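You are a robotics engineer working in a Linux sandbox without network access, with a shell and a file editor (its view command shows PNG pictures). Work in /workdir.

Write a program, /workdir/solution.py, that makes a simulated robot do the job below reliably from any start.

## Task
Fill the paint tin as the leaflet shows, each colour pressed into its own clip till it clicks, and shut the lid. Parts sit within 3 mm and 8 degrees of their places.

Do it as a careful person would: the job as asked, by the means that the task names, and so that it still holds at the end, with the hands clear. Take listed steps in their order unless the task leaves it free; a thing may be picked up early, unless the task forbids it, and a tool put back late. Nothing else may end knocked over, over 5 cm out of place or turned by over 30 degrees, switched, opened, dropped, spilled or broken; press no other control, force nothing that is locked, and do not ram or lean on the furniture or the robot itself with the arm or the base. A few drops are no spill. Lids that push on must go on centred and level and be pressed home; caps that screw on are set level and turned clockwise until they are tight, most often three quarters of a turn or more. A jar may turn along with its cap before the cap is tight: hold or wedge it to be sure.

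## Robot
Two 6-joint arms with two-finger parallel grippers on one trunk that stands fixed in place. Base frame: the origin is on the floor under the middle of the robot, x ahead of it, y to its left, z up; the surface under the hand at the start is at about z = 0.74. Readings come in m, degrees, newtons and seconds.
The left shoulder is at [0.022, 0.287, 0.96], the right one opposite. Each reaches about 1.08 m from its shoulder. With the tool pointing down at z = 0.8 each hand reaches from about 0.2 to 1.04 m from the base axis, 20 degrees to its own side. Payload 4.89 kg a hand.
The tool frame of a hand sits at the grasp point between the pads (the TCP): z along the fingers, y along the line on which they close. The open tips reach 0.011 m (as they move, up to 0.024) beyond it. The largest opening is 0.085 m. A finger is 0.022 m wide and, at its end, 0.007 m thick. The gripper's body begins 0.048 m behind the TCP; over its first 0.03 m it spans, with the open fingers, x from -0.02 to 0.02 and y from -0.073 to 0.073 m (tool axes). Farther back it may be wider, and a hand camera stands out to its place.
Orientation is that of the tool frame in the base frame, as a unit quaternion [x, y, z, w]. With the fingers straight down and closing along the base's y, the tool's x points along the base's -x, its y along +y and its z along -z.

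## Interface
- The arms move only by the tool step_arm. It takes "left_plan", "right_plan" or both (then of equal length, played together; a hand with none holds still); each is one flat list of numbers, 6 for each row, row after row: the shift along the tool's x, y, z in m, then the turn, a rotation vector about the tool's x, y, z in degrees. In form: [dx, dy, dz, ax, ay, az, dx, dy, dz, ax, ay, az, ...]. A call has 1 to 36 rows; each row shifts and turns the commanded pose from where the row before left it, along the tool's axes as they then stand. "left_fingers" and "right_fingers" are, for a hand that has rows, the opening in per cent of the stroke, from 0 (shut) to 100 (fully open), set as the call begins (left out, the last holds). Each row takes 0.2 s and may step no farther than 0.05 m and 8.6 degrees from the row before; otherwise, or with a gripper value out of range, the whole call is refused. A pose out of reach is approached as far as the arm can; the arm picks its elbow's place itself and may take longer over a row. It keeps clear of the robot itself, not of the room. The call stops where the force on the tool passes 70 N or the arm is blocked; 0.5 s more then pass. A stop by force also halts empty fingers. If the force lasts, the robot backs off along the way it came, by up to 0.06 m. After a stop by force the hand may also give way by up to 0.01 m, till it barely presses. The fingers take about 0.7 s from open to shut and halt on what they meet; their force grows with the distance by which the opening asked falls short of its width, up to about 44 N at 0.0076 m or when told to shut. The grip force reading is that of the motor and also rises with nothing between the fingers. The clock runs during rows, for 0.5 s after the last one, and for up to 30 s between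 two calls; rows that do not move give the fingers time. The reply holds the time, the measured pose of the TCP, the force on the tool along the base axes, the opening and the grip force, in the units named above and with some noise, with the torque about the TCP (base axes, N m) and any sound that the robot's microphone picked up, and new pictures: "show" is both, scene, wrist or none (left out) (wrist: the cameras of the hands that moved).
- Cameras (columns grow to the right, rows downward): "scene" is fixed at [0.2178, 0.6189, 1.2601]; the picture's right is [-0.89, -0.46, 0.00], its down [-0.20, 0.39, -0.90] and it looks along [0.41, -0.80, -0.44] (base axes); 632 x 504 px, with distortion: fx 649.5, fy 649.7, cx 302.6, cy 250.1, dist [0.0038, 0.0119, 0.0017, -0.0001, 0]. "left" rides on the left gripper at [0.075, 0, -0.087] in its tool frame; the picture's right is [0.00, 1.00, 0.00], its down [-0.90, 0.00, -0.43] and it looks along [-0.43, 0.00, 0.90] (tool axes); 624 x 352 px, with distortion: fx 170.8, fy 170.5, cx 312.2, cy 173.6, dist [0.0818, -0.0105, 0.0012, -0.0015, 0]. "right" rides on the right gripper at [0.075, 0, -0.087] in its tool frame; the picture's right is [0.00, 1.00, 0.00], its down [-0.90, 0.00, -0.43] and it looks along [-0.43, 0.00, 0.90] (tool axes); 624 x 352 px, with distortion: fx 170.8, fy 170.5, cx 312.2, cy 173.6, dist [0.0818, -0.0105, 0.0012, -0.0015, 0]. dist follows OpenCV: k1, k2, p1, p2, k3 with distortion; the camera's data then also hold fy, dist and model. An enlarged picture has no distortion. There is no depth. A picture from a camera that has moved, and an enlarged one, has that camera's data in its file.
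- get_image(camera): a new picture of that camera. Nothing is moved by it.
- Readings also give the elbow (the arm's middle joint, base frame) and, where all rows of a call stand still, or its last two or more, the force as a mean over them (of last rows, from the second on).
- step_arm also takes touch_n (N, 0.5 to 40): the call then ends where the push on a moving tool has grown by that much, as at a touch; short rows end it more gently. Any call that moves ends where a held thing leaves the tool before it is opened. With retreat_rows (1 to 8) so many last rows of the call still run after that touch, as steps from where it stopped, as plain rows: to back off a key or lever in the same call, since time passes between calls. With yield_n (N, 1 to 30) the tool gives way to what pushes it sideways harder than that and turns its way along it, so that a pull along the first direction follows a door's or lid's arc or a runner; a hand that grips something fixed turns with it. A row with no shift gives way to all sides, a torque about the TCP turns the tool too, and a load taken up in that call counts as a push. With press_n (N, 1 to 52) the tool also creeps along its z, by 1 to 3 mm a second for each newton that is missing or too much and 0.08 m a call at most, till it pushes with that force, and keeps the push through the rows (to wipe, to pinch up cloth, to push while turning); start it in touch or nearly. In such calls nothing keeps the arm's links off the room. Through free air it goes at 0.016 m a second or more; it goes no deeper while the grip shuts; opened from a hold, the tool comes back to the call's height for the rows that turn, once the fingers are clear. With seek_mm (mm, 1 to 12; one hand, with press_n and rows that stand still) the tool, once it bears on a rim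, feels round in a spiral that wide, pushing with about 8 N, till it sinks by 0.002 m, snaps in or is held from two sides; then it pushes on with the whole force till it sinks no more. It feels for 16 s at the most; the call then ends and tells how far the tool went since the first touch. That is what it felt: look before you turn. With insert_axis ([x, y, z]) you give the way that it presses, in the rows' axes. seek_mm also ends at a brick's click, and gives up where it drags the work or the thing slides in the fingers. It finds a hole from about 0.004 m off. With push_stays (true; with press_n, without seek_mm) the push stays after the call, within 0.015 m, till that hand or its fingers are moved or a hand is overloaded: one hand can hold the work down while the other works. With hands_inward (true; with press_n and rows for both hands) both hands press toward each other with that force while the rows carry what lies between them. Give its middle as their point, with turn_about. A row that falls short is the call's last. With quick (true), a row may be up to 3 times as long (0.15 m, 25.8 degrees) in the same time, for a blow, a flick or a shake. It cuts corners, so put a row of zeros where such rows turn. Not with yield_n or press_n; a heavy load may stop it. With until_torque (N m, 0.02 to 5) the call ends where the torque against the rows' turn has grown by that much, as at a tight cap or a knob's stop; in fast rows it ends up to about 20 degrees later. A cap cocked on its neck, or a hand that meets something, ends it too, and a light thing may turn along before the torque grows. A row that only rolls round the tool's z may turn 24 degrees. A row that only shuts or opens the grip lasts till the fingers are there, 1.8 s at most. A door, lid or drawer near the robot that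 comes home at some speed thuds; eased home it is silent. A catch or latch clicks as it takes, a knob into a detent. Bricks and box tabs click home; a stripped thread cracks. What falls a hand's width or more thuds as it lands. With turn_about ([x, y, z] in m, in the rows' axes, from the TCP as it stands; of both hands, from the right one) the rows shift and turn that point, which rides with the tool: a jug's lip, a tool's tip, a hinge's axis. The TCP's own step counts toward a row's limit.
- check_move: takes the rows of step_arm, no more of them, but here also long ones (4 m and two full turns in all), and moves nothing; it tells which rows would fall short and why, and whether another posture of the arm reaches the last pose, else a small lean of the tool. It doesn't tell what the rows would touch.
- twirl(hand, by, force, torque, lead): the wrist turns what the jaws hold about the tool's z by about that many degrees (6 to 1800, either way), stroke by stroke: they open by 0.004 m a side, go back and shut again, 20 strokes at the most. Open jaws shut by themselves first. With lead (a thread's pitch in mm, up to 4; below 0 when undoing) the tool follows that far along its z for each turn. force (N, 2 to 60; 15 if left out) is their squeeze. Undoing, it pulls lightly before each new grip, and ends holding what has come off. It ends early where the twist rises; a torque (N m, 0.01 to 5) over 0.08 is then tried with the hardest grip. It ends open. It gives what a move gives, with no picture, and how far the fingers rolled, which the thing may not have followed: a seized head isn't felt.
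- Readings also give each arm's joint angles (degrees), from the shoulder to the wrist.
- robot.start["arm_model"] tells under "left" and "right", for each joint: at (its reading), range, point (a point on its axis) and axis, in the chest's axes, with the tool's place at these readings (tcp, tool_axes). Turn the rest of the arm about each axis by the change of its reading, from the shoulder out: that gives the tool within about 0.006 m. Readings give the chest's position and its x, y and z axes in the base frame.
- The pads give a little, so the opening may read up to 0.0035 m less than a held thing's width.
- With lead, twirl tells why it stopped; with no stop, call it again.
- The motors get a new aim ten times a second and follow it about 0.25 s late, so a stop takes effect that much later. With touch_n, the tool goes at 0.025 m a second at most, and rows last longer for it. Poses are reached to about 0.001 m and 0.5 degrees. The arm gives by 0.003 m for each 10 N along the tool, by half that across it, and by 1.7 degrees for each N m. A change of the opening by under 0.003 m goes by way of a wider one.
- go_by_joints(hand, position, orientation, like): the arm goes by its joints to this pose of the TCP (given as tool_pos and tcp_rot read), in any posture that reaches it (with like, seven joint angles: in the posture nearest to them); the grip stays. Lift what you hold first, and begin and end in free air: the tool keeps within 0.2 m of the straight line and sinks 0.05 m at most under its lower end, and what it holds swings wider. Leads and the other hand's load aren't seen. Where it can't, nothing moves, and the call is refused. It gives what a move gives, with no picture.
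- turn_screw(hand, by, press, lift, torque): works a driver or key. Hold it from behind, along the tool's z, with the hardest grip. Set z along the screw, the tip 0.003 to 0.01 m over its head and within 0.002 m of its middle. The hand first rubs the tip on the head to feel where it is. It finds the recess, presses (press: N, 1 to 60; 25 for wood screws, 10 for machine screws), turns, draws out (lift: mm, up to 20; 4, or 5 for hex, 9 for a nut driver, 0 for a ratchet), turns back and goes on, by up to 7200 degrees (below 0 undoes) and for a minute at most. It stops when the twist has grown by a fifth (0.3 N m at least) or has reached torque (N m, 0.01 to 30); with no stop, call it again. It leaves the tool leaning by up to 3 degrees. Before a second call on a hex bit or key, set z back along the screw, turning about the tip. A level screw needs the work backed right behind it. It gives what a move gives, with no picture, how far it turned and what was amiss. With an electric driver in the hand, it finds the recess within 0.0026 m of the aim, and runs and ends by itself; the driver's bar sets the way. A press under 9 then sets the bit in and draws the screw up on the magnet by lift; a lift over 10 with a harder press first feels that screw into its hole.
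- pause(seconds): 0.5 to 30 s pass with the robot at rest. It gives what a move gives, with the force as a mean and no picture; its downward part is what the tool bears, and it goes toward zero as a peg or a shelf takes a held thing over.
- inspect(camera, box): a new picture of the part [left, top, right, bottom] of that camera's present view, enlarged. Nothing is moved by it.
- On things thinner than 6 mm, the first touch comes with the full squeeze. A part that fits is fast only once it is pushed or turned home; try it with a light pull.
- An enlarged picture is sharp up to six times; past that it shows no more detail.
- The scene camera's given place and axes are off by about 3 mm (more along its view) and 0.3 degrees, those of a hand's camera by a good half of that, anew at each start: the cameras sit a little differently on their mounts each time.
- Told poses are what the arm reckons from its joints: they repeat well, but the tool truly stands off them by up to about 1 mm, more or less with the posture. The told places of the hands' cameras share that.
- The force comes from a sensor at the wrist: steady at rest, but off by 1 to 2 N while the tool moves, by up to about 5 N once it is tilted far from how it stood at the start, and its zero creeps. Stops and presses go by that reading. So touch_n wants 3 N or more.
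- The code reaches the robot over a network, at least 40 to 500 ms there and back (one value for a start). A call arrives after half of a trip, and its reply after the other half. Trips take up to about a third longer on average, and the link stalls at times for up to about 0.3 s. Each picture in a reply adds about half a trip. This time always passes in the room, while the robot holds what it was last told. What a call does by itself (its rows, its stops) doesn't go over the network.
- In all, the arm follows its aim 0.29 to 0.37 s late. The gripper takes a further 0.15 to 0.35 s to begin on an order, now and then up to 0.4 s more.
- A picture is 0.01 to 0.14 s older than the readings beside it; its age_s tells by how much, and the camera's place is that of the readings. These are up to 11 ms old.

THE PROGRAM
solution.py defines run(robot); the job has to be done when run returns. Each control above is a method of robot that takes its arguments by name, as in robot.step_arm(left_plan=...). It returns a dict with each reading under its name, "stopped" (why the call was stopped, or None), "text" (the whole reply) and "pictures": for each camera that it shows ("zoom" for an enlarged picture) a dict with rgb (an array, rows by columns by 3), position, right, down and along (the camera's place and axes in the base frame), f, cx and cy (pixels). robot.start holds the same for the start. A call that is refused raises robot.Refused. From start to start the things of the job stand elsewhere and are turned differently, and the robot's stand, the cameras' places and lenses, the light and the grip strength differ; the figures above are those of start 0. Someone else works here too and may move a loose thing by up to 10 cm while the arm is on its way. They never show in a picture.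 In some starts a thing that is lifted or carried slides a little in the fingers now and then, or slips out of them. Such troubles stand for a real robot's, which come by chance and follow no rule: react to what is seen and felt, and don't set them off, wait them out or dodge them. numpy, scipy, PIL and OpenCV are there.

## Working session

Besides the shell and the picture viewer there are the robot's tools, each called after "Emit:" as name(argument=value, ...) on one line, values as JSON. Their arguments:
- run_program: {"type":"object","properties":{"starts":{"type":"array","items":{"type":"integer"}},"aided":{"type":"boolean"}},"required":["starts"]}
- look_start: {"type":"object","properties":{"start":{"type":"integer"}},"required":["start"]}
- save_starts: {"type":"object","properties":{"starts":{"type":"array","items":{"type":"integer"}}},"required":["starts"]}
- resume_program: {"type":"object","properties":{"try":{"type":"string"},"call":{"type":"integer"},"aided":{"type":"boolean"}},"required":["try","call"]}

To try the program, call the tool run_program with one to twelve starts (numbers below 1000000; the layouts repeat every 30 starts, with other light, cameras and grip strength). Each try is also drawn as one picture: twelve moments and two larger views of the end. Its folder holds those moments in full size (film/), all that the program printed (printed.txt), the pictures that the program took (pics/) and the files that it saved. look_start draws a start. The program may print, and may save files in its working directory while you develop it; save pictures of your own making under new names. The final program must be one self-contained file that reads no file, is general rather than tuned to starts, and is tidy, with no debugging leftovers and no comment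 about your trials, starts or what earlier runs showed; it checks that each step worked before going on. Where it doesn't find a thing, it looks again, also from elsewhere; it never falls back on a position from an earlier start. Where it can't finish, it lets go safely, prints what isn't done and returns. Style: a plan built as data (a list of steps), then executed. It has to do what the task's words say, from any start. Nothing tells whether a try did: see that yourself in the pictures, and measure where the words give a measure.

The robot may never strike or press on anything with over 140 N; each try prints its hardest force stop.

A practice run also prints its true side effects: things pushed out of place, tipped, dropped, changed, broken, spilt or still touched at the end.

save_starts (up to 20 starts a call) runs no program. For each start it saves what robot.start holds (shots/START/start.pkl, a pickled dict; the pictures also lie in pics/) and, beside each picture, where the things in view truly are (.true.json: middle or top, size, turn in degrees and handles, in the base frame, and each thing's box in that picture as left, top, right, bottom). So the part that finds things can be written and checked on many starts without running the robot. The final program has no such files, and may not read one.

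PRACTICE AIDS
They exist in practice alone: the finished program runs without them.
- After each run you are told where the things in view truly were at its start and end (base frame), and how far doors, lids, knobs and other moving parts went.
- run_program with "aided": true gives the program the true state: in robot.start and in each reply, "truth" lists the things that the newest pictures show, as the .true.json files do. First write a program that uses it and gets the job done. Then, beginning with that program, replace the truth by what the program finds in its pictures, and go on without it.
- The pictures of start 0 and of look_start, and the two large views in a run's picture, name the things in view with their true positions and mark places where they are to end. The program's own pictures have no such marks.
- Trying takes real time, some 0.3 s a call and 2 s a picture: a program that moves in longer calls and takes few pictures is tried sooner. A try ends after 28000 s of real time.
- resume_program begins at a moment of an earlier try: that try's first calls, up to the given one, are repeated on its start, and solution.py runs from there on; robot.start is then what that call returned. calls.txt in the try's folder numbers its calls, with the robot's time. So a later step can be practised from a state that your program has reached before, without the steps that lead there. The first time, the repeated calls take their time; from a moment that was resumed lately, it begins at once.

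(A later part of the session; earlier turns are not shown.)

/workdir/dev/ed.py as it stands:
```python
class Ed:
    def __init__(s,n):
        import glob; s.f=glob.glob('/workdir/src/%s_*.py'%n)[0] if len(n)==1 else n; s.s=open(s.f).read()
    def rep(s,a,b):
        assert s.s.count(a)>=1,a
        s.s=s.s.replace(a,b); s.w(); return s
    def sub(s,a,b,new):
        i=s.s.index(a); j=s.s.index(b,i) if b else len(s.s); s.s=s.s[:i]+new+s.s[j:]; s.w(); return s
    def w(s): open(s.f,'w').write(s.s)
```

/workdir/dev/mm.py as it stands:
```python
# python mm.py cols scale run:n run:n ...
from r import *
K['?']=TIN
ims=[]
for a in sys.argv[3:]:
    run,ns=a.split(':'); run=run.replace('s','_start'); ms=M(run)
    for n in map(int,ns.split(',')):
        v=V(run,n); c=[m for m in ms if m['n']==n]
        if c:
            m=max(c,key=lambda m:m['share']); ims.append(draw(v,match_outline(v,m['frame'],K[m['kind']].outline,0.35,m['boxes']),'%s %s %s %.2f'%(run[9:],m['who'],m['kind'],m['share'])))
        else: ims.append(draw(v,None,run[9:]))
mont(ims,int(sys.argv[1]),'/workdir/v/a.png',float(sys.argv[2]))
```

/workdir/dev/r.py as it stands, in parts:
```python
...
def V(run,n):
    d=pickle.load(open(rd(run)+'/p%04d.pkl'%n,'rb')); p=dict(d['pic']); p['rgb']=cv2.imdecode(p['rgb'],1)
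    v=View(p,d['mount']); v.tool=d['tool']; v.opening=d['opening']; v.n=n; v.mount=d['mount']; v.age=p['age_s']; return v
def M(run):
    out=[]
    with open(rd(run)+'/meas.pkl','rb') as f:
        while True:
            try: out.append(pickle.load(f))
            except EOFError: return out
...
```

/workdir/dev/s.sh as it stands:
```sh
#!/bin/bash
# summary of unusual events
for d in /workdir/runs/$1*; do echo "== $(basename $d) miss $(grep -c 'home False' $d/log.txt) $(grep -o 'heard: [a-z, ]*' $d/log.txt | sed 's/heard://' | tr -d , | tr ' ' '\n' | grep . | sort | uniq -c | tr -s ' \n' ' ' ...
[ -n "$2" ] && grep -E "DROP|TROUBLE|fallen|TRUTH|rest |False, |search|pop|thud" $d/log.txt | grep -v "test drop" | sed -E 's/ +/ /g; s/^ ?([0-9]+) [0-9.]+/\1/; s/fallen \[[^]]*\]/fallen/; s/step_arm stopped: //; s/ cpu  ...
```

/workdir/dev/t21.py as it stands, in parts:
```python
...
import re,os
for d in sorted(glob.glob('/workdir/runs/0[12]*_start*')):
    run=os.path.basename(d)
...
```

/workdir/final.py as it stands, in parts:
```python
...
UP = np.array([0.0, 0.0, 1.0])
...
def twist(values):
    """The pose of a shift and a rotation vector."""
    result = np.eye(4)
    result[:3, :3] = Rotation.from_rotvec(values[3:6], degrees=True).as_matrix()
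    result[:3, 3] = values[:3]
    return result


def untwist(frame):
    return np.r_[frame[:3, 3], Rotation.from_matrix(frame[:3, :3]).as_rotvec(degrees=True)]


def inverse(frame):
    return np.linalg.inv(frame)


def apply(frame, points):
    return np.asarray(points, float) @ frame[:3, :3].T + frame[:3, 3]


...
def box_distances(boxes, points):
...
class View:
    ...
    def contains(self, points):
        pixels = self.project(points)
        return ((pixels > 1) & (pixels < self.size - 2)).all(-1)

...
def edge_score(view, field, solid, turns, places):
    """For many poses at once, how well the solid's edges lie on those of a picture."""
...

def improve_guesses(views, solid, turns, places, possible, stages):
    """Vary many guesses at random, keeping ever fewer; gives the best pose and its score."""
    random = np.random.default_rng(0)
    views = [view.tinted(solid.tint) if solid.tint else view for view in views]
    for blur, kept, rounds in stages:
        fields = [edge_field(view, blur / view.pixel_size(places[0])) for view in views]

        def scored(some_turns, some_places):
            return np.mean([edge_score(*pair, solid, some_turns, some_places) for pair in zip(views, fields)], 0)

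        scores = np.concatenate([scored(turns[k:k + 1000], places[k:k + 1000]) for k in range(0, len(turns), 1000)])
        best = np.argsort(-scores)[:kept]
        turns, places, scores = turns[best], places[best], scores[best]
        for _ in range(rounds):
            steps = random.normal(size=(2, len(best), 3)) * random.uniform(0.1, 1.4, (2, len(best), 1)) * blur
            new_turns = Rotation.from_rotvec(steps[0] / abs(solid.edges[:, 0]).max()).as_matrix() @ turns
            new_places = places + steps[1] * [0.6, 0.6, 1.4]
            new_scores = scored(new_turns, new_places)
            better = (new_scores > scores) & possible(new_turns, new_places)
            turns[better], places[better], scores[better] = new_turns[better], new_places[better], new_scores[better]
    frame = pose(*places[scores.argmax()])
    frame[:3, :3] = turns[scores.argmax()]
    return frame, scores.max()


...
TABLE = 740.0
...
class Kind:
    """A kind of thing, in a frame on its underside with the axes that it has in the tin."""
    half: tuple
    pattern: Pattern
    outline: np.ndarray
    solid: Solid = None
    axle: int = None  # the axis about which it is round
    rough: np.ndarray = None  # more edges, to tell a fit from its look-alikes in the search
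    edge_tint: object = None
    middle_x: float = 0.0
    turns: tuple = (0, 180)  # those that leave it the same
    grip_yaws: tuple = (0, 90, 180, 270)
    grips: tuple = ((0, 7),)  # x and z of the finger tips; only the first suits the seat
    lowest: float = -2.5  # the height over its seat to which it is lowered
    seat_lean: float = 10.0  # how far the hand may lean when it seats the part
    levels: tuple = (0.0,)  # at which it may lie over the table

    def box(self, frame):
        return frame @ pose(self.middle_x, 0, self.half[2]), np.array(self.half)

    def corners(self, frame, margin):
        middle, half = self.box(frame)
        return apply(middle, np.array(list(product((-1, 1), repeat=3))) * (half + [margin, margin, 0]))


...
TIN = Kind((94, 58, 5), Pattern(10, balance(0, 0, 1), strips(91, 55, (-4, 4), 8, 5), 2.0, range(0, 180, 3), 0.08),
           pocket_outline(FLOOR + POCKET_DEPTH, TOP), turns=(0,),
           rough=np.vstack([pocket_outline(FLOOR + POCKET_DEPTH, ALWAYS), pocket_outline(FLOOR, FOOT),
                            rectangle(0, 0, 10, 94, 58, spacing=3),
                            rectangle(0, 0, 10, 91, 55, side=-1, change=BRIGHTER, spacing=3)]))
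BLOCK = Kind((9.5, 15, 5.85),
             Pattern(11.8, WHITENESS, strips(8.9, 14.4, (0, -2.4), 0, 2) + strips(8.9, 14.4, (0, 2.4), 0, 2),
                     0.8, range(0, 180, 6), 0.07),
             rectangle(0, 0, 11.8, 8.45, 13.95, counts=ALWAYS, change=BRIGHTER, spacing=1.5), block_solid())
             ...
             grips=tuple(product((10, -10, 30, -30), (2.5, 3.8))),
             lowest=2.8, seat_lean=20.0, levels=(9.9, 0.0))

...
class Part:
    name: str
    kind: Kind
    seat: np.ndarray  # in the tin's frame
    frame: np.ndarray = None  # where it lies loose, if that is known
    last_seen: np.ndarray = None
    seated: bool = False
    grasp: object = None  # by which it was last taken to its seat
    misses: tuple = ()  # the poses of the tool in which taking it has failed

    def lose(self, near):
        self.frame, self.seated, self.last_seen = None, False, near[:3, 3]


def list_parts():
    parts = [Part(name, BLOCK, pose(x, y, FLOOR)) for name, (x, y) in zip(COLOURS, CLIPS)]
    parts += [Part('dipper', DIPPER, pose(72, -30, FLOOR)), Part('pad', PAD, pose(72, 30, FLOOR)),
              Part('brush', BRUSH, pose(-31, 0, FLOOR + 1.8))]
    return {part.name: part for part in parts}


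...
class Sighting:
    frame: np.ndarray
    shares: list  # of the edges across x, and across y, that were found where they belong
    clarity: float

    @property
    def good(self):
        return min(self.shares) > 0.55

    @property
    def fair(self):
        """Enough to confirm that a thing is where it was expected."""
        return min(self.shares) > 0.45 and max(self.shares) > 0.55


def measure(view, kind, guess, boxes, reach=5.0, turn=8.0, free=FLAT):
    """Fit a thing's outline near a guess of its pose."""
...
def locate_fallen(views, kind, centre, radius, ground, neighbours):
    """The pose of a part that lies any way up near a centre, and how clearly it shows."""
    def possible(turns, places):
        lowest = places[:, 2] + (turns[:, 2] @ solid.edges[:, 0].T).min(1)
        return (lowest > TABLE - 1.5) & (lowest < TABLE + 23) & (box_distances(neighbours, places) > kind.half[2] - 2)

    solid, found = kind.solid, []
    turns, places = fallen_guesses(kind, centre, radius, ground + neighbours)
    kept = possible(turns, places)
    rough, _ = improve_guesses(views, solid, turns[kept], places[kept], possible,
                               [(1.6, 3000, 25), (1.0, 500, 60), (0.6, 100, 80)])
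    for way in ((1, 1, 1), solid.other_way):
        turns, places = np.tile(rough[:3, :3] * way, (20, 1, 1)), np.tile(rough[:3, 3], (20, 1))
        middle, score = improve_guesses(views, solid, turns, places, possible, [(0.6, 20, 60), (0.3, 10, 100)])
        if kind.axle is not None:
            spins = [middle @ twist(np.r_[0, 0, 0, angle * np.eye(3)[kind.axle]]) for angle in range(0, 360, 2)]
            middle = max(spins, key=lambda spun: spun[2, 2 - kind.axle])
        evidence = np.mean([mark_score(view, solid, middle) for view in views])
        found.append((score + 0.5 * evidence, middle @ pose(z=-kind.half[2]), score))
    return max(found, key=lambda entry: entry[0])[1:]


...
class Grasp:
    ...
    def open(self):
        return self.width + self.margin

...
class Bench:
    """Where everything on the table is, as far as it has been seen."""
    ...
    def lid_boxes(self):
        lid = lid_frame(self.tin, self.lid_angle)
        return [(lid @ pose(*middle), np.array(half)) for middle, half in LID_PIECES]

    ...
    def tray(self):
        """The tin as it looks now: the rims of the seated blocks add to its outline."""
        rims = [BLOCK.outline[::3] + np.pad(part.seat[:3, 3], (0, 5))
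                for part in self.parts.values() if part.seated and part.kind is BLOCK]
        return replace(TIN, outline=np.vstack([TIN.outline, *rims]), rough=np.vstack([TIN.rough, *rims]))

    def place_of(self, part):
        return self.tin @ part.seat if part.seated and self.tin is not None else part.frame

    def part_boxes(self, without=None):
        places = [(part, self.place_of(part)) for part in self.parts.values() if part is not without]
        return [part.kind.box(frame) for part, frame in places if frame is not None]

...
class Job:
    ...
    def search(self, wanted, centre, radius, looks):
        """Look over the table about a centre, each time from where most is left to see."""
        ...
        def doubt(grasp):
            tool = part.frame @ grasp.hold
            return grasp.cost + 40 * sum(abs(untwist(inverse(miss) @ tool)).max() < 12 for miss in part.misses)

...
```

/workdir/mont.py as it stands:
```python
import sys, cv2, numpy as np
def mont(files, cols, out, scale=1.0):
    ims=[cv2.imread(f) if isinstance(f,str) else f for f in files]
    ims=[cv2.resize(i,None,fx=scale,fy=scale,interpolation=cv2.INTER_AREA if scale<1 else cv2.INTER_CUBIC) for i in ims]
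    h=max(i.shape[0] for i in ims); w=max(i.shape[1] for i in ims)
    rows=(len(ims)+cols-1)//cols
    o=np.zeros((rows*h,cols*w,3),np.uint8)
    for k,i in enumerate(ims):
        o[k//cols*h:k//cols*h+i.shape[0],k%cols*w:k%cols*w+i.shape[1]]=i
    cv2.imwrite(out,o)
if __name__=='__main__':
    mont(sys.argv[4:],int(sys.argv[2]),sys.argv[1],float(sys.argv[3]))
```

View /workdir/v/a.png

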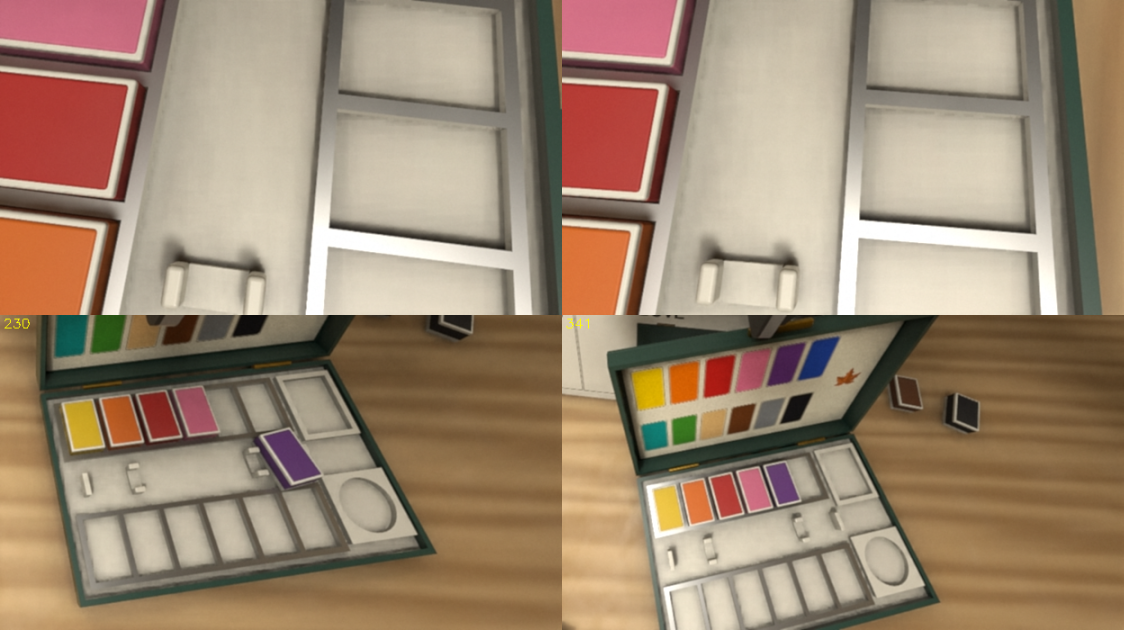

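```bash
cd /workdir/dev && python - <<'E'
import glob,re,numpy as np
T={'tray':[],'table':[]};Fa=[]
for f in sorted(glob.glob('/workdir/runs/0[12]*/log.txt')):
    L=open(f).read().splitlines(); name=None
    for i,l in enumerate(L):
        m=re.search(r'look_closely (\w+)',l)
        if m: name=m.group(1)
        m=re.search(r'fallen.*score ([\d.]+) \[(.*)\] tilt (\d+)',l)
        if m:
            s=float(m.group(1)); t=[x for x in L[i+1:i+2] if 'TRUTH' in x]
            if not t: 
                if s<0.9: Fa.append((f[14:25],l.split()[0],name,s,m.group(2),m.group(3),'?'))
                continue
            e=np.array(re.search(r'err \[(.*?)\]',t[0]).group(1).split(),float); z=float(m.group(2).split()[2])
            if np.linalg.norm(e)<4: T['tray' if z>750.5 else 'table'].append((s,name))
            else: Fa.append((f[14:25],l.split()[0],name,s,m.group(2),m.group(3),e.round()))
for k in T: print(k,len(T[k]),sorted(x for x in T[k] if x[1] not in('pad','dipper','brush'))[:9],[min([x for x in T[k] if x[1]==n]+[(9,n)]) for n in('pad','dipper','brush')])
for x in Fa: print(*x)
E
awk '$1>=325 && $1<=333 || $1>=427 && $1<=460' ../runs/024_start13/log.txt | grep -v "free\|check_hold\|fit_tray" | sed -E 's/ +/ /g' | cut -c1-200
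```

```text
tray 71 [(0.87, 'purple'), (0.88, 'grey'), (0.9, 'brown'), (0.91, 'purple'), (0.92, 'grey'), (0.92, 'pink'), (0.92, 'pink'), (0.92, 'pink'), (0.92, 'purple')] [(0.68, 'pad'), (0.96, 'dipper'), (0.87, 'brush')]
table 64 [(0.87, 'tan'), (0.88, 'yellow'), (0.89, 'black'), (0.89, 'black'), (0.93, 'orange'), (0.93, 'tan'), (0.94, 'tan'), (0.95, 'grey'), (0.95, 'yellow')] [(0.72, 'pad'), (0.96, 'dipper'), (0.9, 'brush')]
017_start33 426 brown 0.7  626.37 -239.71  761.12 160 ?
017_start33 585 brush 0.87  660.1  -203.25  752.81 1 ?
017_start35 165 teal 0.78  684.18 -207.35  761.16 34 ?
017_start35 333 brush 0.87  555.59 -166.56  755.09 1 ?
020_start11 558 brush 0.51 674.41 -54.62 748.61 2 ?
020_start11 575 brush 0.53  807.01 -169.6   752.17 1 ?
020_start11 584 brush 0.55 792.34 -41.61 752.14 3 ?
020_start15 466 tan 0.76  536.93 -164.82  746.44 179 ?
020_start15 481 tan 0.72  668.14 -121.29  744.67 180 ?
020_start15 490 tan 0.71 622.71 -68.09 761.23 147 ?
020_start15 499 tan 0.67 580.27 -86.39 761.33 161 ?
022_start63 274 brown 0.75  690.73 -234.17  761.21 146 ?
022_start63 289 brown 0.74  623.79 -232.63  761.11 163 ?
022_start81 271 grey 0.81  645.18 -165.74  750.04 90 ?
022_start88 332 pad 0.3 410.05  76.21 747.07 4 ?
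024_start13 341 blue 0.8  733.35 -117.83  761.1  148 [-3.  1.  9.]
024_start13 358 blue 0.81 725.63 -73.31 761.14 148 [-1.  2.  9.]
024_start13 375 blue 0.84  734.35 -118.73  761.23 147 [-2.  0.  9.]
024_start13 392 blue 0.81 725.54 -73.45 761.11 147 [-1.  2.  9.]
024_start13 409 blue 0.83  733.83 -118.82  761.27 145 [-2.  0.  9.]
024_start13 426 blue 0.79 725.28 -73.17 761.09 150 ?
024_start13 447 blue 0.73  695.86 -345.46  746.7  3 ?
024_start69 149 pink 0.71  729.16 -111.55  745.72 178 ?
024_start69 165 pink 0.61 913.92 -44.06 763.58 167 ?
024_start69 175 pink 0.58 799.37  91.5  757.87 144 ?
024_start69 184 pink 0.63 661.06  79.56 755.6  52 ?
024_start69 193 pink 0.58 687.6  -99.79 750.02 160 ?
024_start69 202 pink 0.64  704.52 -171.89  744.57 180 ?
024_start74 332 brown 0.72  701.55 -403.02  746.34 7 ?
 325 783.2 measure confirm block q [1. 1.] [ 571.22 -345.04 740. 101.24 0. ] d [-0.73 -0.71 0. 0. 0. -0.11]
 325 783.2 colour [0.25 0.35 0.75] blue [ 571.22 -345.04]
 330 791.8 opening 29.9
 330 791.8 insert cpu 229
 331 794.5 step_arm stopped: 11 (right hand): the held thing left the tool; the commanded pose is now the measured one [] [ 706. -183.3 802.4] [0.4, -0.1, -0.1] 0.0179
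 331 794.5 TROUBLE insert stopped in row 11 (right hand): the held thing left the tool
 331 794.5 recover cpu 229
 332 795.7 find_again blue cpu 229
 332 795.7 look_closely blue cpu 229
 427 1113.6 search 130 3 cpu 384
 430 1131.7 measure identify block q [1. 1.] [ 620.91 -284.9 740. 101.3 0. ] d [-0.16 -0.47 0. 0. 0. -0.7 ]
 430 1131.7 colour [0.24 0.33 0.72] blue [ 620.91 -284.9 ]
 430 1131.7 pick ('blue', 'right', 30, 'lean 0', True, 3, None) cpu 386
 433 1139.7 measure confirm block q [1. 1.] [ 621.73 -285.29 740. 101.3 0. ] d [-0.54 -0.73 0. 0. 0. -0. ]
 433 1139.7 colour [0.26 0.36 0.75] blue [ 621.73 -285.29]
 438 1148.5 TROUBLE pick the fingers did not close on it
 438 1148.5 recover cpu 386
 438 1148.5 find_again blue cpu 386
 438 1148.5 look_closely blue cpu 386
 447 1167.6 fallen [441, 443, 445, 447] score 0.73 [ 695.86 -345.46 746.7 ] tilt 3
 448 1167.6 search 130 3 cpu 399
 451 1189.6 measure identify block q [1. 1.] [ 695.6 -345.48 740. 101.15 0. ] d [-1.06 -0.65 0. 0. 0. -0.85]
 451 1189.6 colour [0.25 0.34 0.7 ] blue [ 695.6 -345.48]
 451 1189.6 pick ('blue', 'right', 30, 'lean 0', True, 3, None) cpu 402
 454 1195.9 measure confirm block q [1. 1.] [ 696.41 -346. 740. 101.18 0. ] d [-0.67 -0.7 0. 0. 0. 0.03]
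 454 1195.9 colour [0.25 0.35 0.74] blue [ 696.41 -346. ]
 459 1204.2 opening 29.9
 459 1204.2 insert cpu 403
```

```bash
cd /workdir/dev && python - <<'E'
import glob,re,numpy as np
for f in sorted(glob.glob('/workdir/runs/0[12]*/log.txt')):
    L=open(f).read().splitlines()
    for i,l in enumerate(L):
        m=re.search(r'stopped: +(\d+) .*left the tool.*?\] \[(.*?)\]',l)
        if not m: continue
        at=np.array(m.group(2).split(),float)
        pk=[j for j in range(i) if ' pick (' in L[j]]
        if not pk: continue
        name=re.search(r"pick \('(\w+)",L[pk[-1]]).group(1)
        src=[re.search(r'\] \[(.*?)\] d',x).group(1) for x in L[pk[-1]:i] if 'measure' in x and ' tin ' not in x]
        nx=[j for j in range(i,len(L)) if " pick ('%s"%name in L[j]]
        if not nx or not src: continue
        found=None
        for x in L[i:nx[0]]:
            a=re.search(r'score [\d.]+ \[(.*?)\]',x) or re.search(name+r' \[(.*?)\]$',x)
            if a: found=np.array(a.group(1).split(),float)[:2]
        if found is None: continue
        s=np.array(src[-1].split(),float)[:2]
        print(f[14:25],name,'row',m.group(1),'way so far %.0f'%np.linalg.norm(at[:2]-s),'found from stop %.0f from start %.0f'%(np.linalg.norm(found-at[:2]),np.linalg.norm(found-s)))
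E
./s.sh 024; ./s.sh 024_start69 v | grep -v TRUTH | sed 's/np.float64//; s/0000000000*[0-9]//' | sed -n 2,45p
```

```text
017_start33 brown row 21 way so far 251 found from stop 76 from start 252
017_start35 teal row 11 way so far 222 found from stop 121 from start 100
020_start11 yellow row 25 way so far 242 found from stop 56 from start 192
022_start63 brown row 8 way so far 99 found from stop 75 from start 25
022_start63 brown row 20 way so far 266 found from stop 109 from start 231
022_start69 blue row 1 way so far 18 found from stop 2 from start 20
022_start80 yellow row 10 way so far 125 found from stop 61 from start 64
022_start80 brown row 2 way so far 1 found from stop 5 from start 4
022_start81 grey row 31 way so far 298 found from stop 48 from start 317
024_start13 blue row 11 way so far 211 found from stop 71 from start 279
== 024_start10 miss 1  12 snap  lid 24.3  ight True [ 0.94 -0.39 -1.88] eft True [0.21 0.87 0.87] 
== 024_start13 miss 0  12 snap 1 thud  lid 24.5  ight True [-1.05 -0.13 -0.23] 
== 024_start69 miss 7  11 snap  lid 24.4  ight True [-1.06 -0.21 -0.5 ] eft True [-0.4  -0.36 -4.64] 
== 024_start74 miss 0  12 snap  lid 24.6  ight True [-0.17  0.92  0.39] 
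== 024_start76 miss 0  1 pop 13 snap  lid 23.7  ight True [ 0.32  2.89 -0.73] eft True [-3.36 -1.78  0.81] 
== 024_start84 miss 0   ight True [ 1.52 -0.54  0.21] 
10 search 400
88 DROP red -0.07
99 fallen score 1.01 [ 768.03 -196.19 752.81] tilt 8
120 DROP pink 0.6
131 fallen score 0.92 [ 751.61 -175.16 754.99] tilt 16
132 pick (pink, right, (19.), lean 29, False, 101, rest 1)
139 TROUBLE set_down stopped in row 11 (right hand): the held thing left the tool
149 fallen score 0.71 [ 729.16 -111.55 745.72] tilt 178
150 search 130 3
165 fallen score 0.61 [913.92 -44.06 763.58] tilt 167
175 fallen score 0.58 [799.37 91.5 757.87] tilt 144
184 fallen score 0.63 [661.06 79.56 755.6 ] tilt 52
193 fallen score 0.58 [687.6 -99.79 750.02] tilt 160
202 fallen score 0.64 [ 704.52 -171.89 744.57] tilt 180
211 fallen score 0.93 [ 765.76 -122.96 754.48] tilt 12
212 pick (pink, right, (30.), lean 0, False, 29, rest 1)
218 TROUBLE pick stopped in row 5 (right hand): the held thing left the tool
229 fallen score 1.00 [ 770.21 -122.79 754.99] tilt 16
230 pick (pink, right, (19.), lean 2, False, 35, rest 1)
250 fallen score 0.99 [775.61 -49.99 747. ] tilt 8
284 DROP purple 0.65
295 fallen score 0.87 [ 713.34 -171.16 758. ] tilt 91
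296 pick (purple, right, (11.7), lean 0, False, 187, rest 0)
316 fallen score 0.96 [775.45 -50.9 749.62] tilt 90
317 pick (purple, left, (30.0), lean 45, False, 49, rest 1)
341 fallen score 1.04 [774.67 -25.96 746.07] tilt 5
362 pick (blue, right, 19.0, lean 20, False, 120, None)
370 TROUBLE pick the fingers did not close on it
379 fallen score 1.01 [ 695.18 -404.62 746.68] tilt 10
395 DROP blue 0.33
406 fallen score 0.98 [ 708. -162.11 755.24] tilt 5
407 pick (blue, right, (30.0), lean 15, False, 46, rest 1)
427 fallen score 1.03 [724.82 -24.54 746.55] tilt 5
471 DROP teal -0.41
482 fallen score 1.02 [ 836.56 -151.5 753.21] tilt 4
504 DROP green 0.97
514 fallen score 1.02 [ 815.28 -143.36 753.31] tilt 6
601 pick (brown, right, 30, lean 30, False, 150, None)
627 DROP brown -0.04
638 fallen score 0.98 [ 773.13 -127.35 752.85] tilt 8
718 DROP pad 0.06
730 fallen score 0.68 [ 679.82 -153. 754.72] tilt 5
731 pick (pad, right, (34.0), lean 0, False, 40, rest 1)
751 fallen score 0.73 [749.54 -24.93 746.89] tilt 1
```

```bash
cd /workdir/dev && grep -E "home |press_block|pressed|snap| fit |review|swing" ../runs/024_start69/log.txt | sed -E 's/ +/ /g; s/step_arm stopped.*\[.heard/heard/; s/ cpu.*//' | cut -c1-100 | tr '\n' '|' | fold -w 4000; python mm.py 2 0.9 024s69:$(ls ../runs/024_start69/p0*.pkl | tail -16 | head -1 | sed -E 's/.*p0*([0-9]+).pkl/\1/'),638
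```

```text
 36 73.6 fit yellow| 48 105.3 press_home| 51 111.3 heard: snap'] [ 810.2 -212.6 775.7] [0.7, -0.2, 0.3] 0.03| 51 111.3 home True [ 0.22 0.3 -0.01 -0.07 -0.03 0.04]| 55 117.2 fit orange| 67 142.4 press_home| 70 148.4 heard: snap'] [ 788.7 -203.8 778.9] [0.1, 0.3, 0.1] 0.03| 70 148.4 home True [ 0.25 0.15 0.31 -0.04 -0.25 0.15]| 74 154.7 fit red| 100 200.9 press_block red| 105 231.4 heard: snap'] [ 767.4 -195.2 782. ] [-0.2, -0.4, 1.1] 0.0084| 106 234.1 pressed True| 106 234.1 fit pink| 263 716.6 press_home| 266 723.0 heard: snap'] [ 749.8 -189.1 775.6] [-0.3, 0.5, 0.8] 0.03| 266 723.0 home True [ 0.07 -0.26 -0.36 -0.13 0.1 0.05]| 270 728.9 fit purple| 355 986.5 press_home| 358 993.3 heard: snap'] [ 727.6 -180.1 776.5] [-0.1, 0.4, 0.0] 0.03| 358 993.3 home True [-0.1 -0.11 -0.02 -0.15 -0.04 0. ]| 362 999.2 fit blue| 441 1209.7 press_home| 445 1218.3 home False [ 0.03 0.26 1.31 0.06 -0.12 -0.09]| 450 1225.0 press_home| 453 1230.7 heard: snap'] [ 707. -172. 777.2] [-0.9, 0.0, 0.0] 0.03| 453 1230.7 home True [-0.07 -0.11 1.61 0.06 -0.11 -0.09]| 457 1236.5 fit teal| 483 1277.5 press_block teal| 488 1304.6 heard: snap'] [ 835.9 -151.6 781.9] [-0.9, 0.7, 0.5] 0.0073| 489 1306.9 pressed True| 489 1306.9 fit green| 515 1357.9 press_block green| 521 1385.5 pressed True| 521 1385.5 press_block teal| 526 1396.1 pressed True| 526 1396.1 press_block orange| 531 1407.9 pressed True| 531 1407.9 press_block yellow| 536 1419.2 pressed True| 536 1419.2 press_block red| 541 1431.4 pressed True| 541 1431.4 press_block pink| 546 1442.6 pressed True| 546 1442.6 press_block purple| 551 1453.9 pressed True| 551 1453.9 press_block blue| 556 1471.8 pressed True| 556 1471.8 fit tan| 569 1502.7 press_home| 572 1508.6 heard: snap'] [ 791.5 -135.1 775.4] [-1.6, 1.6, -0.3] 0.03| 572 1508.6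 home True [ 0.21 -0.27 0.18 -0.17 -0.2 -0.22]| 576 1514.5 fit brown| 576 1514.5 swing_lid 68.0| 596 1573.2 swing_lid 112.0| 639 1667.3 press_block brown| 644 1698.6 heard: snap'] [ 770.3 -126. 783.1] [0.4, -0.2, 1.6] 0.0081| 645 1700.9 pressed True| 645 1700.9 fit grey| 657 1721.6 press_home| 661 1730.3 heard: snap'] [ 753.3 -119.5 776.4] [0.3, 0.4, -0.3] 0.03| 661 1730.3 home True [ 0.07 0.14 0.03 -0.03 0.11 -0.18]| 665 1735.7 fit black| 678 1762.3 press_home| 681 1768.8 heard: snap'] [ 735. -111.9 777.7] [-1.2, 0.9, -0.3] 0.03| 681 1768.8 home True [-0.8 0.31 0.24 -0.09 -0.06 0.01]| 685 1774.8 fit dipper| 697 1798.6 press_home| 700 1804.6 home True [ 0.52 -0.24 -0.11 0.03 -0.3 0.01]| 704 1809.0 fit pad| 764 1962.0 press_home| 767 1967.3 home False [-0.08 0.04 3.5 -0.11 0.13 -0.32]| 772 1973.3 press_home| 775 1978.7 home False [-0.18 0.06 3.4 -0.24 0.22 0.09]| 780 1984.7 press_home| 783 1990.2 home False [ 0.52 -0.77 3.4 -0.51 -0.19 0.13]| 788 1996.2 press_home| 791 2001.7 home False [ 0.21 0.01 3.31 -0.25 0.21 0.14]| 796 2007.8 press_home| 799 2013.4 home False [-0.2 0.04 3.31 -0.25 0.21 -0.14]| 804 2019.6 press_home| 807 2024.4 home False [-0.12 0.15 3.61 0.36 0.11 0.19]| 812 2030.5 press_home| 815 2036.6 home True [-0.67 0.34 0.11 0.38 -0.01 0.26]| 819 2041.5 fit brush| 831 2063.4 press_home| 834 2068.3 home True [ 0.14 0.3 2.29 0.03 0.06 -0.37]| 838 2072.7 review| 859 2087.3 swing_lid 0|
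```

View /workdir/v/a.png

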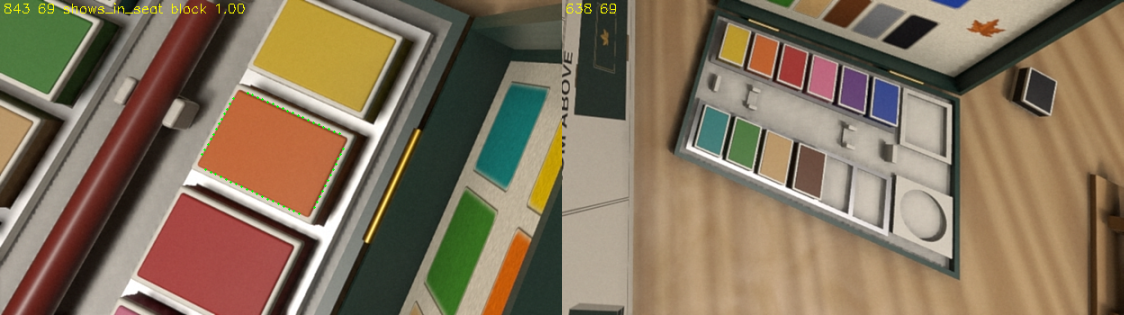

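```bash
cd /workdir/dev && grep -h -A4 "press_block" ../runs/024_*/log.txt | grep -E "press_block|stopped" | sed -E 's/ +/ /g; s/ as was asked.*tool g?//; s/ cpu.*//; s/step_arm stopped: //; s/\((right|left) hand\)://; s/^ ?([0-9]+) [0-9.]+/\1/' | tr '\n' ' ' | sed 's/press_block/\n/g' | cut -c1-220; python - <<'E'
from r import *
from scipy.optimize import minimize_scalar
run='024_start69'; ms=M(run)
for ns in ((508,510,512,514),(632,634,636,638),(724,726,728,730)):
  tin=[m for m in ms if m['kind']=='tin' and m['n']<=ns[-1]][-1]['frame']; vs=[V(run,n) for n in ns]; out=[]
  for c in ('teal','green','tan','brown'):
    seat=tin@list_parts()[c].seat
    A=[];B=[]
    for v in vs:
        s=measure(v,BLOCK,seat,[],3)
        if s.good:
            sl=(s.frame[:2,3]-v.frame[:2,3])/(v.frame[2,3]-757)
            A+=[[1,0,sl[0]],[0,1,sl[1]]];B+=list(s.frame[:2,3]-seat[:2,3])
    out.append((c,np.linalg.lstsq(np.array(A),np.array(B))[0] if len(A)>4 else None))
  print(out)
E
```

```text
141 
 red 146 20  TOUCH['heard: snap'] [ 722.2 -101.3 781.7] [0.5, 0.6, 0.9] 0.0075 316 
 purple 321 19  TOUCH['heard: snap'] [ 739.2 -139.6 781.8] [-0.4, -0.5, 1.3] 0.0088 543 
 teal 548 19  TOUCH['heard: snap'] [657.8 -65.1 781.8] [0.1, 0.4, 1.2] 0.0075 719 
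 black 724 19  TOUCH['heard: snap'] [ 678.6 -176.5 781.8] [-0.5, 0.1, 1.5] 0.0083 100 
 red 105 19  TOUCH['heard: snap'] [ 767.4 -195.2 782. ] [-0.2, -0.4, 1.1] 0.0084 483 
 teal 488 19  TOUCH['heard: snap'] [ 835.9 -151.6 781.9] [-0.9, 0.7, 0.5] 0.0073 515 
 green 520 16  TOUCH[] [ 810.7 -141.7 782.8] [-0.6, 0.2, 2.1] 0.0089 521 
 teal 525 19  TOUCH[] [ 836.4 -152.2 781.9] [-0.5, -0.6, 2.7] 0.0084 526 
 orange 531 
 yellow 535 19  TOUCH[] [ 811.3 -212.4 781.9] [-0.6, 0.5, 0.5] 0.0081 536 
 red 540 19  TOUCH[] [ 770.1 -196.6 781.7] [0.1, -0.1, 1.3] 0.0081 541 
 pink 545 19  TOUCH[] [ 749.5 -188.4 782. ] [0.1, 0.3, 0.2] 0.0081 546 
 purple 550 19  TOUCH[] [ 727.9 -179.1 781.7] [-0.4, 0.4, 1.3] 0.0081 551 
 blue 555 19  TOUCH[] [ 707.3 -172.3 782.1] [-0.5, 0.6, 1.3] 0.0081 639 
 brown 644 19  TOUCH['heard: snap'] [ 770.3 -126. 783.1] [0.4, -0.2, 1.6] 0.0081 308 
 tan 314 19  TOUCH['heard: snap'] [827.8 -76.1 782. ] [0.0, 0.3, 1.5] 0.0084 381 
 grey 386 19  TOUCH['heard: snap'] [ 840.1 -118.6 782.3] [-0.3, 0.0, 1.5] 0.0088 50 
 yellow 55 19  TOUCH['heard: snap'] [ 769.1 -167.3 781.1] [-0.6, -0.1, 1.3] 0.0084 286 
 blue 291 19  TOUCH['heard: snap'] [ 773.7 -280.4 781.2] [0.1, -1.1, 1.3] 0.0072 318 
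 teal 323 None ['heard: snap'] [ 701.9 -171.8 781.1] [-0.7, -1.6, 7.1] 0.0072 388 
 brown 393 19  TOUCH['heard: snap'] [ 704.7 -237.9 781. ] [-0.1, -1.8, 1.1] 0.0084 420 
 grey 425 19  TOUCH['heard: snap'] [ 706.4 -260.8 781.3] [0.1, -1.1, 1.6] 0.0072 
[('teal', array([-0.48, -0.34,  0.45])), ('green', array([-0.47, -0.13,  1.62])), ('tan', None), ('brown', None)]
[('teal', array([0.13, 0.66, 0.23])), ('green', array([0.27, 0.46, 1.43])), ('tan', array([0.14, 0.64, 0.18])), ('brown', array([-0.08,  0.67,  1.48]))]
[('teal', array([-0.46,  0.29,  0.33])), ('green', array([-0.2 ,  0.2 ,  1.41])), ('tan', array([-0.34,  0.44,  0.15])), ('brown', array([-0.3 ,  0.4 ,  0.18]))]
```

```bash
cd /workdir/dev && cat > /tmp/e.py <<'E'
from ed import Ed
c=Ed('c')
c.rep("    levels: tuple = (0.0,)  # at which it may lie over the table","    level: float = 0.0  # at which it lies over the table at first")
c.rep("levels=(9.9, 0.0)","level=9.9")
c.rep("    grasp: object = None  # by which it was last taken to its seat\n","")
c.rep('''    @property
    def good(self):''','''    @property
    def clear(self):
        """Enough to tell a thing from others."""
        return self.good and sum(self.shares) > 1.44

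    @property
    def good(self):''')
c.sub("    def possible(turns, places):","    solid, found = kind.solid, []",'''    def doubt(turns, places):
        """Without end for what cannot be; some for a pose that may borrow a neighbour's edges."""
        lowest = places[:, 2] + (turns[:, 2] @ solid.edges[:, 0].T).min(1)
        gap = box_distances(neighbours, places) - kind.half[2]
        return np.where((lowest > TABLE - 1.5) & (lowest < TABLE + 23) & (gap > -2), 0.08 * (gap < 0), np.inf)

''')
c.rep("    kept = possible(turns, places)\n","    kept = doubt(turns, places) < np.inf\n").rep("possible,","doubt,")
b=Ed('b')
b.rep("places, possible, stages","places, doubt, stages")
b.rep('''            return np.mean([edge_score(*pair, solid, some_turns, some_places) for pair in zip(views, fields)], 0)''','''            fits = [edge_score(*pair, solid, some_turns, some_places) for pair in zip(views, fields)]
            return np.mean(fits, 0) - doubt(some_turns, some_places)''')
b.rep("(new_scores > scores) & possible(new_turns, new_places)","new_scores > scores")
e=Ed('e')
e.rep('''    def place_of(self, part):''','''    def align(self, views):
        """Measure the tray anew in those views that show it, and correct them so that they agree on it."""
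        blinds, points = self.room + self.lid_boxes() + self.part_boxes(), apply(self.tin, TIN.outline[:, :3])
        sightings = {view: measure(view, self.tray(), self.tin, blinds, 12, 6)
                     for view in views if view.contains(points).mean() > 0.5}
        frames = {view: sighting.frame for view, sighting in sightings.items() if sighting.good}
        if frames:
            self.tin = self.tin @ twist(np.mean([untwist(inverse(self.tin) @ frame) for frame in frames.values()], 0))
        for view, frame in frames.items():
            view.frame = self.tin @ inverse(frame) @ view.frame

    def height_in_clip(self, part, views):
        """How far a block stands proud of its seat, by its parallax; endless if it isn't seen in its pocket."""
        seat, blinds, equations = self.tin @ part.seat, self.lid_boxes() + self.part_boxes(without=part), []
        for view in views:
            sighting = measure(view, BLOCK, seat, blinds, 2.5, 3)
            if sighting.good:
                ray = apply(seat, 2 * BLOCK.half[2] * UP) - view.frame[:3, 3]
                equations.append(np.c_[np.eye(2), -ray[:2] / ray[2], (sighting.frame - seat)[:2, 3]])
        if len(equations) < 2:
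            return np.inf
        equations = np.vstack(equations)
        *aside, height = np.linalg.lstsq(equations[:, :3], equations[:, 3], rcond=None)[0]
        return height if np.hypot(*aside) < 1.2 else np.inf

    def place_of(self, part):''')
E
PYTHONPATH=. python /tmp/e.py && cat ../src/[a-z]_*.py > ../final.py && cat > t28.py <<'E'
from r import *
import re,os,time
from multiprocessing import Pool
def one(d):
    run=os.path.basename(d); out=[]; name=None; ms=M(run); names=list(list_parts())
    for l in open(d+'/log.txt'):
        m=re.search(r' fit (\w+)',l)
        if m: name=m.group(1)
        m=re.search(r'fallen \[(.*?)\]',l)
        if not m: continue
        ns=list(map(int,m.group(1).split(','))); b=Bench([])
        b.tin=[x for x in ms if x['kind']=='tin' and x['share']>0.55 and x['n']<=ns[-1]][-1]['frame']
        k=names.index(name)
        for c in names[:k]: b.parts[c].seated=True
        vs=[V(run,n) for n in ns]
        if sum(v.contains(apply(b.tin,TIN.outline[:,:3])).mean()>0.5 for v in vs)<3: continue
        b.align(vs)
        for c in names[:min(k+1,12)]: out.append((c==name,b.height_in_clip(b.parts[c],vs),run,ns[-1],c))
    return out
ds=[d for d in sorted(glob.glob('/workdir/runs/0[12]*_start*')) if os.path.basename(d)>='017' and os.path.exists(d+'/log.txt')]
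with Pool(2) as p: rows=sum(p.map(one,ds,1),[])
s=[r for r in rows if not r[0]]; h=np.array([r[1] for r in s])
print('seated',len(h),'unseen',np.isinf(h).sum(),np.percentile(h[np.isfinite(h)],[0,1,10,50,90,99,100]))
print([(round(float(r[1]),2),*r[2:]) for r in s if r[1]>0.55 or r[1]<-0.5][:30])
print('loose',np.array(sorted(r[1] for r in rows if r[0] and np.isfinite(r[1]))))
E
time python t28.py
```

```text
multiprocessing.pool.RemoteTraceback: 
"""
Traceback (most recent call last):
  File "/workdir/dev/t28.py", line 5, in one
    run=os.path.basename(d); out=[]; name=None; ms=M(run); names=list(list_parts())
                                                   ~^^^^^
  File "/workdir/dev/r.py", line 13, in M
    with open(rd(run)+'/meas.pkl','rb') as f:
         ~~~~^^^^^^^^^^^^^^^^^^^^^^^^^^
FileNotFoundError: [Errno 2] No such file or directory: '/workdir/runs/022_start84/meas.pkl'
"""

The above exception was the direct cause of the following exception:

Traceback (most recent call last):
  File "/workdir/dev/t28.py", line 21, in <module>
    with Pool(2) as p: rows=sum(p.map(one,ds,1),[])
                                ~~~~~^^^^^^^^^^
FileNotFoundError: [Errno 2] No such file or directory: '/workdir/runs/022_start84/meas.pkl'

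real	4m32.505s
user	7m46.135s
sys	0m31.142s
```

```bash
cd /workdir/dev && sed -i "s#os.path.exists(d+'/log.txt')#os.path.exists(d+'/meas.pkl')#" t28.py && time OMP_NUM_THREADS=1 OPENBLAS_NUM_THREADS=1 python t28.py
```

```text
seated 913 unseen 61 [-1.65 -0.84 -0.32 -0.09  0.08  0.31  2.03]
[(inf, '017_start35', 165, 'yellow'), (inf, '017_start35', 165, 'orange'), (inf, '017_start35', 165, 'red'), (inf, '017_start35', 165, 'pink'), (inf, '017_start35', 165, 'purple'), (inf, '017_start35', 165, 'blue'), (inf, '017_start35', 333, 'yellow'), (inf, '017_start35', 333, 'orange'), (inf, '017_start35', 333, 'red'), (inf, '017_start35', 333, 'pink'), (inf, '017_start35', 333, 'purple'), (inf, '017_start35', 333, 'blue'), (inf, '017_start35', 333, 'tan'), (-0.62, '017_start35', 333, 'black'), (-0.5, '020_start10', 172, 'yellow'), (inf, '020_start10', 371, 'teal'), (inf, '020_start10', 371, 'green'), (inf, '020_start11', 273, 'yellow'), (inf, '020_start11', 273, 'orange'), (inf, '020_start11', 273, 'red'), (inf, '020_start11', 558, 'yellow'), (inf, '020_start15', 91, 'yellow'), (inf, '020_start15', 426, 'yellow'), (inf, '020_start15', 426, 'orange'), (inf, '020_start15', 426, 'red'), (inf, '020_start15', 426, 'teal'), (inf, '020_start15', 481, 'yellow'), (inf, '020_start15', 481, 'orange'), (inf, '020_start15', 481, 'teal'), (inf, '020_start15', 490, 'teal')]
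loose [-0.2  -0.18 -0.16 -0.16 -0.16 -0.16 -0.16 -0.14  0.76  0.95  0.97  0.99  0.99  1.04  1.05  1.06  1.09  1.16  1.16  1.18  1.19  1.22  1.34  1.37]
real	5m14.497s
user	7m59.730s
sys	0m34.725s
```

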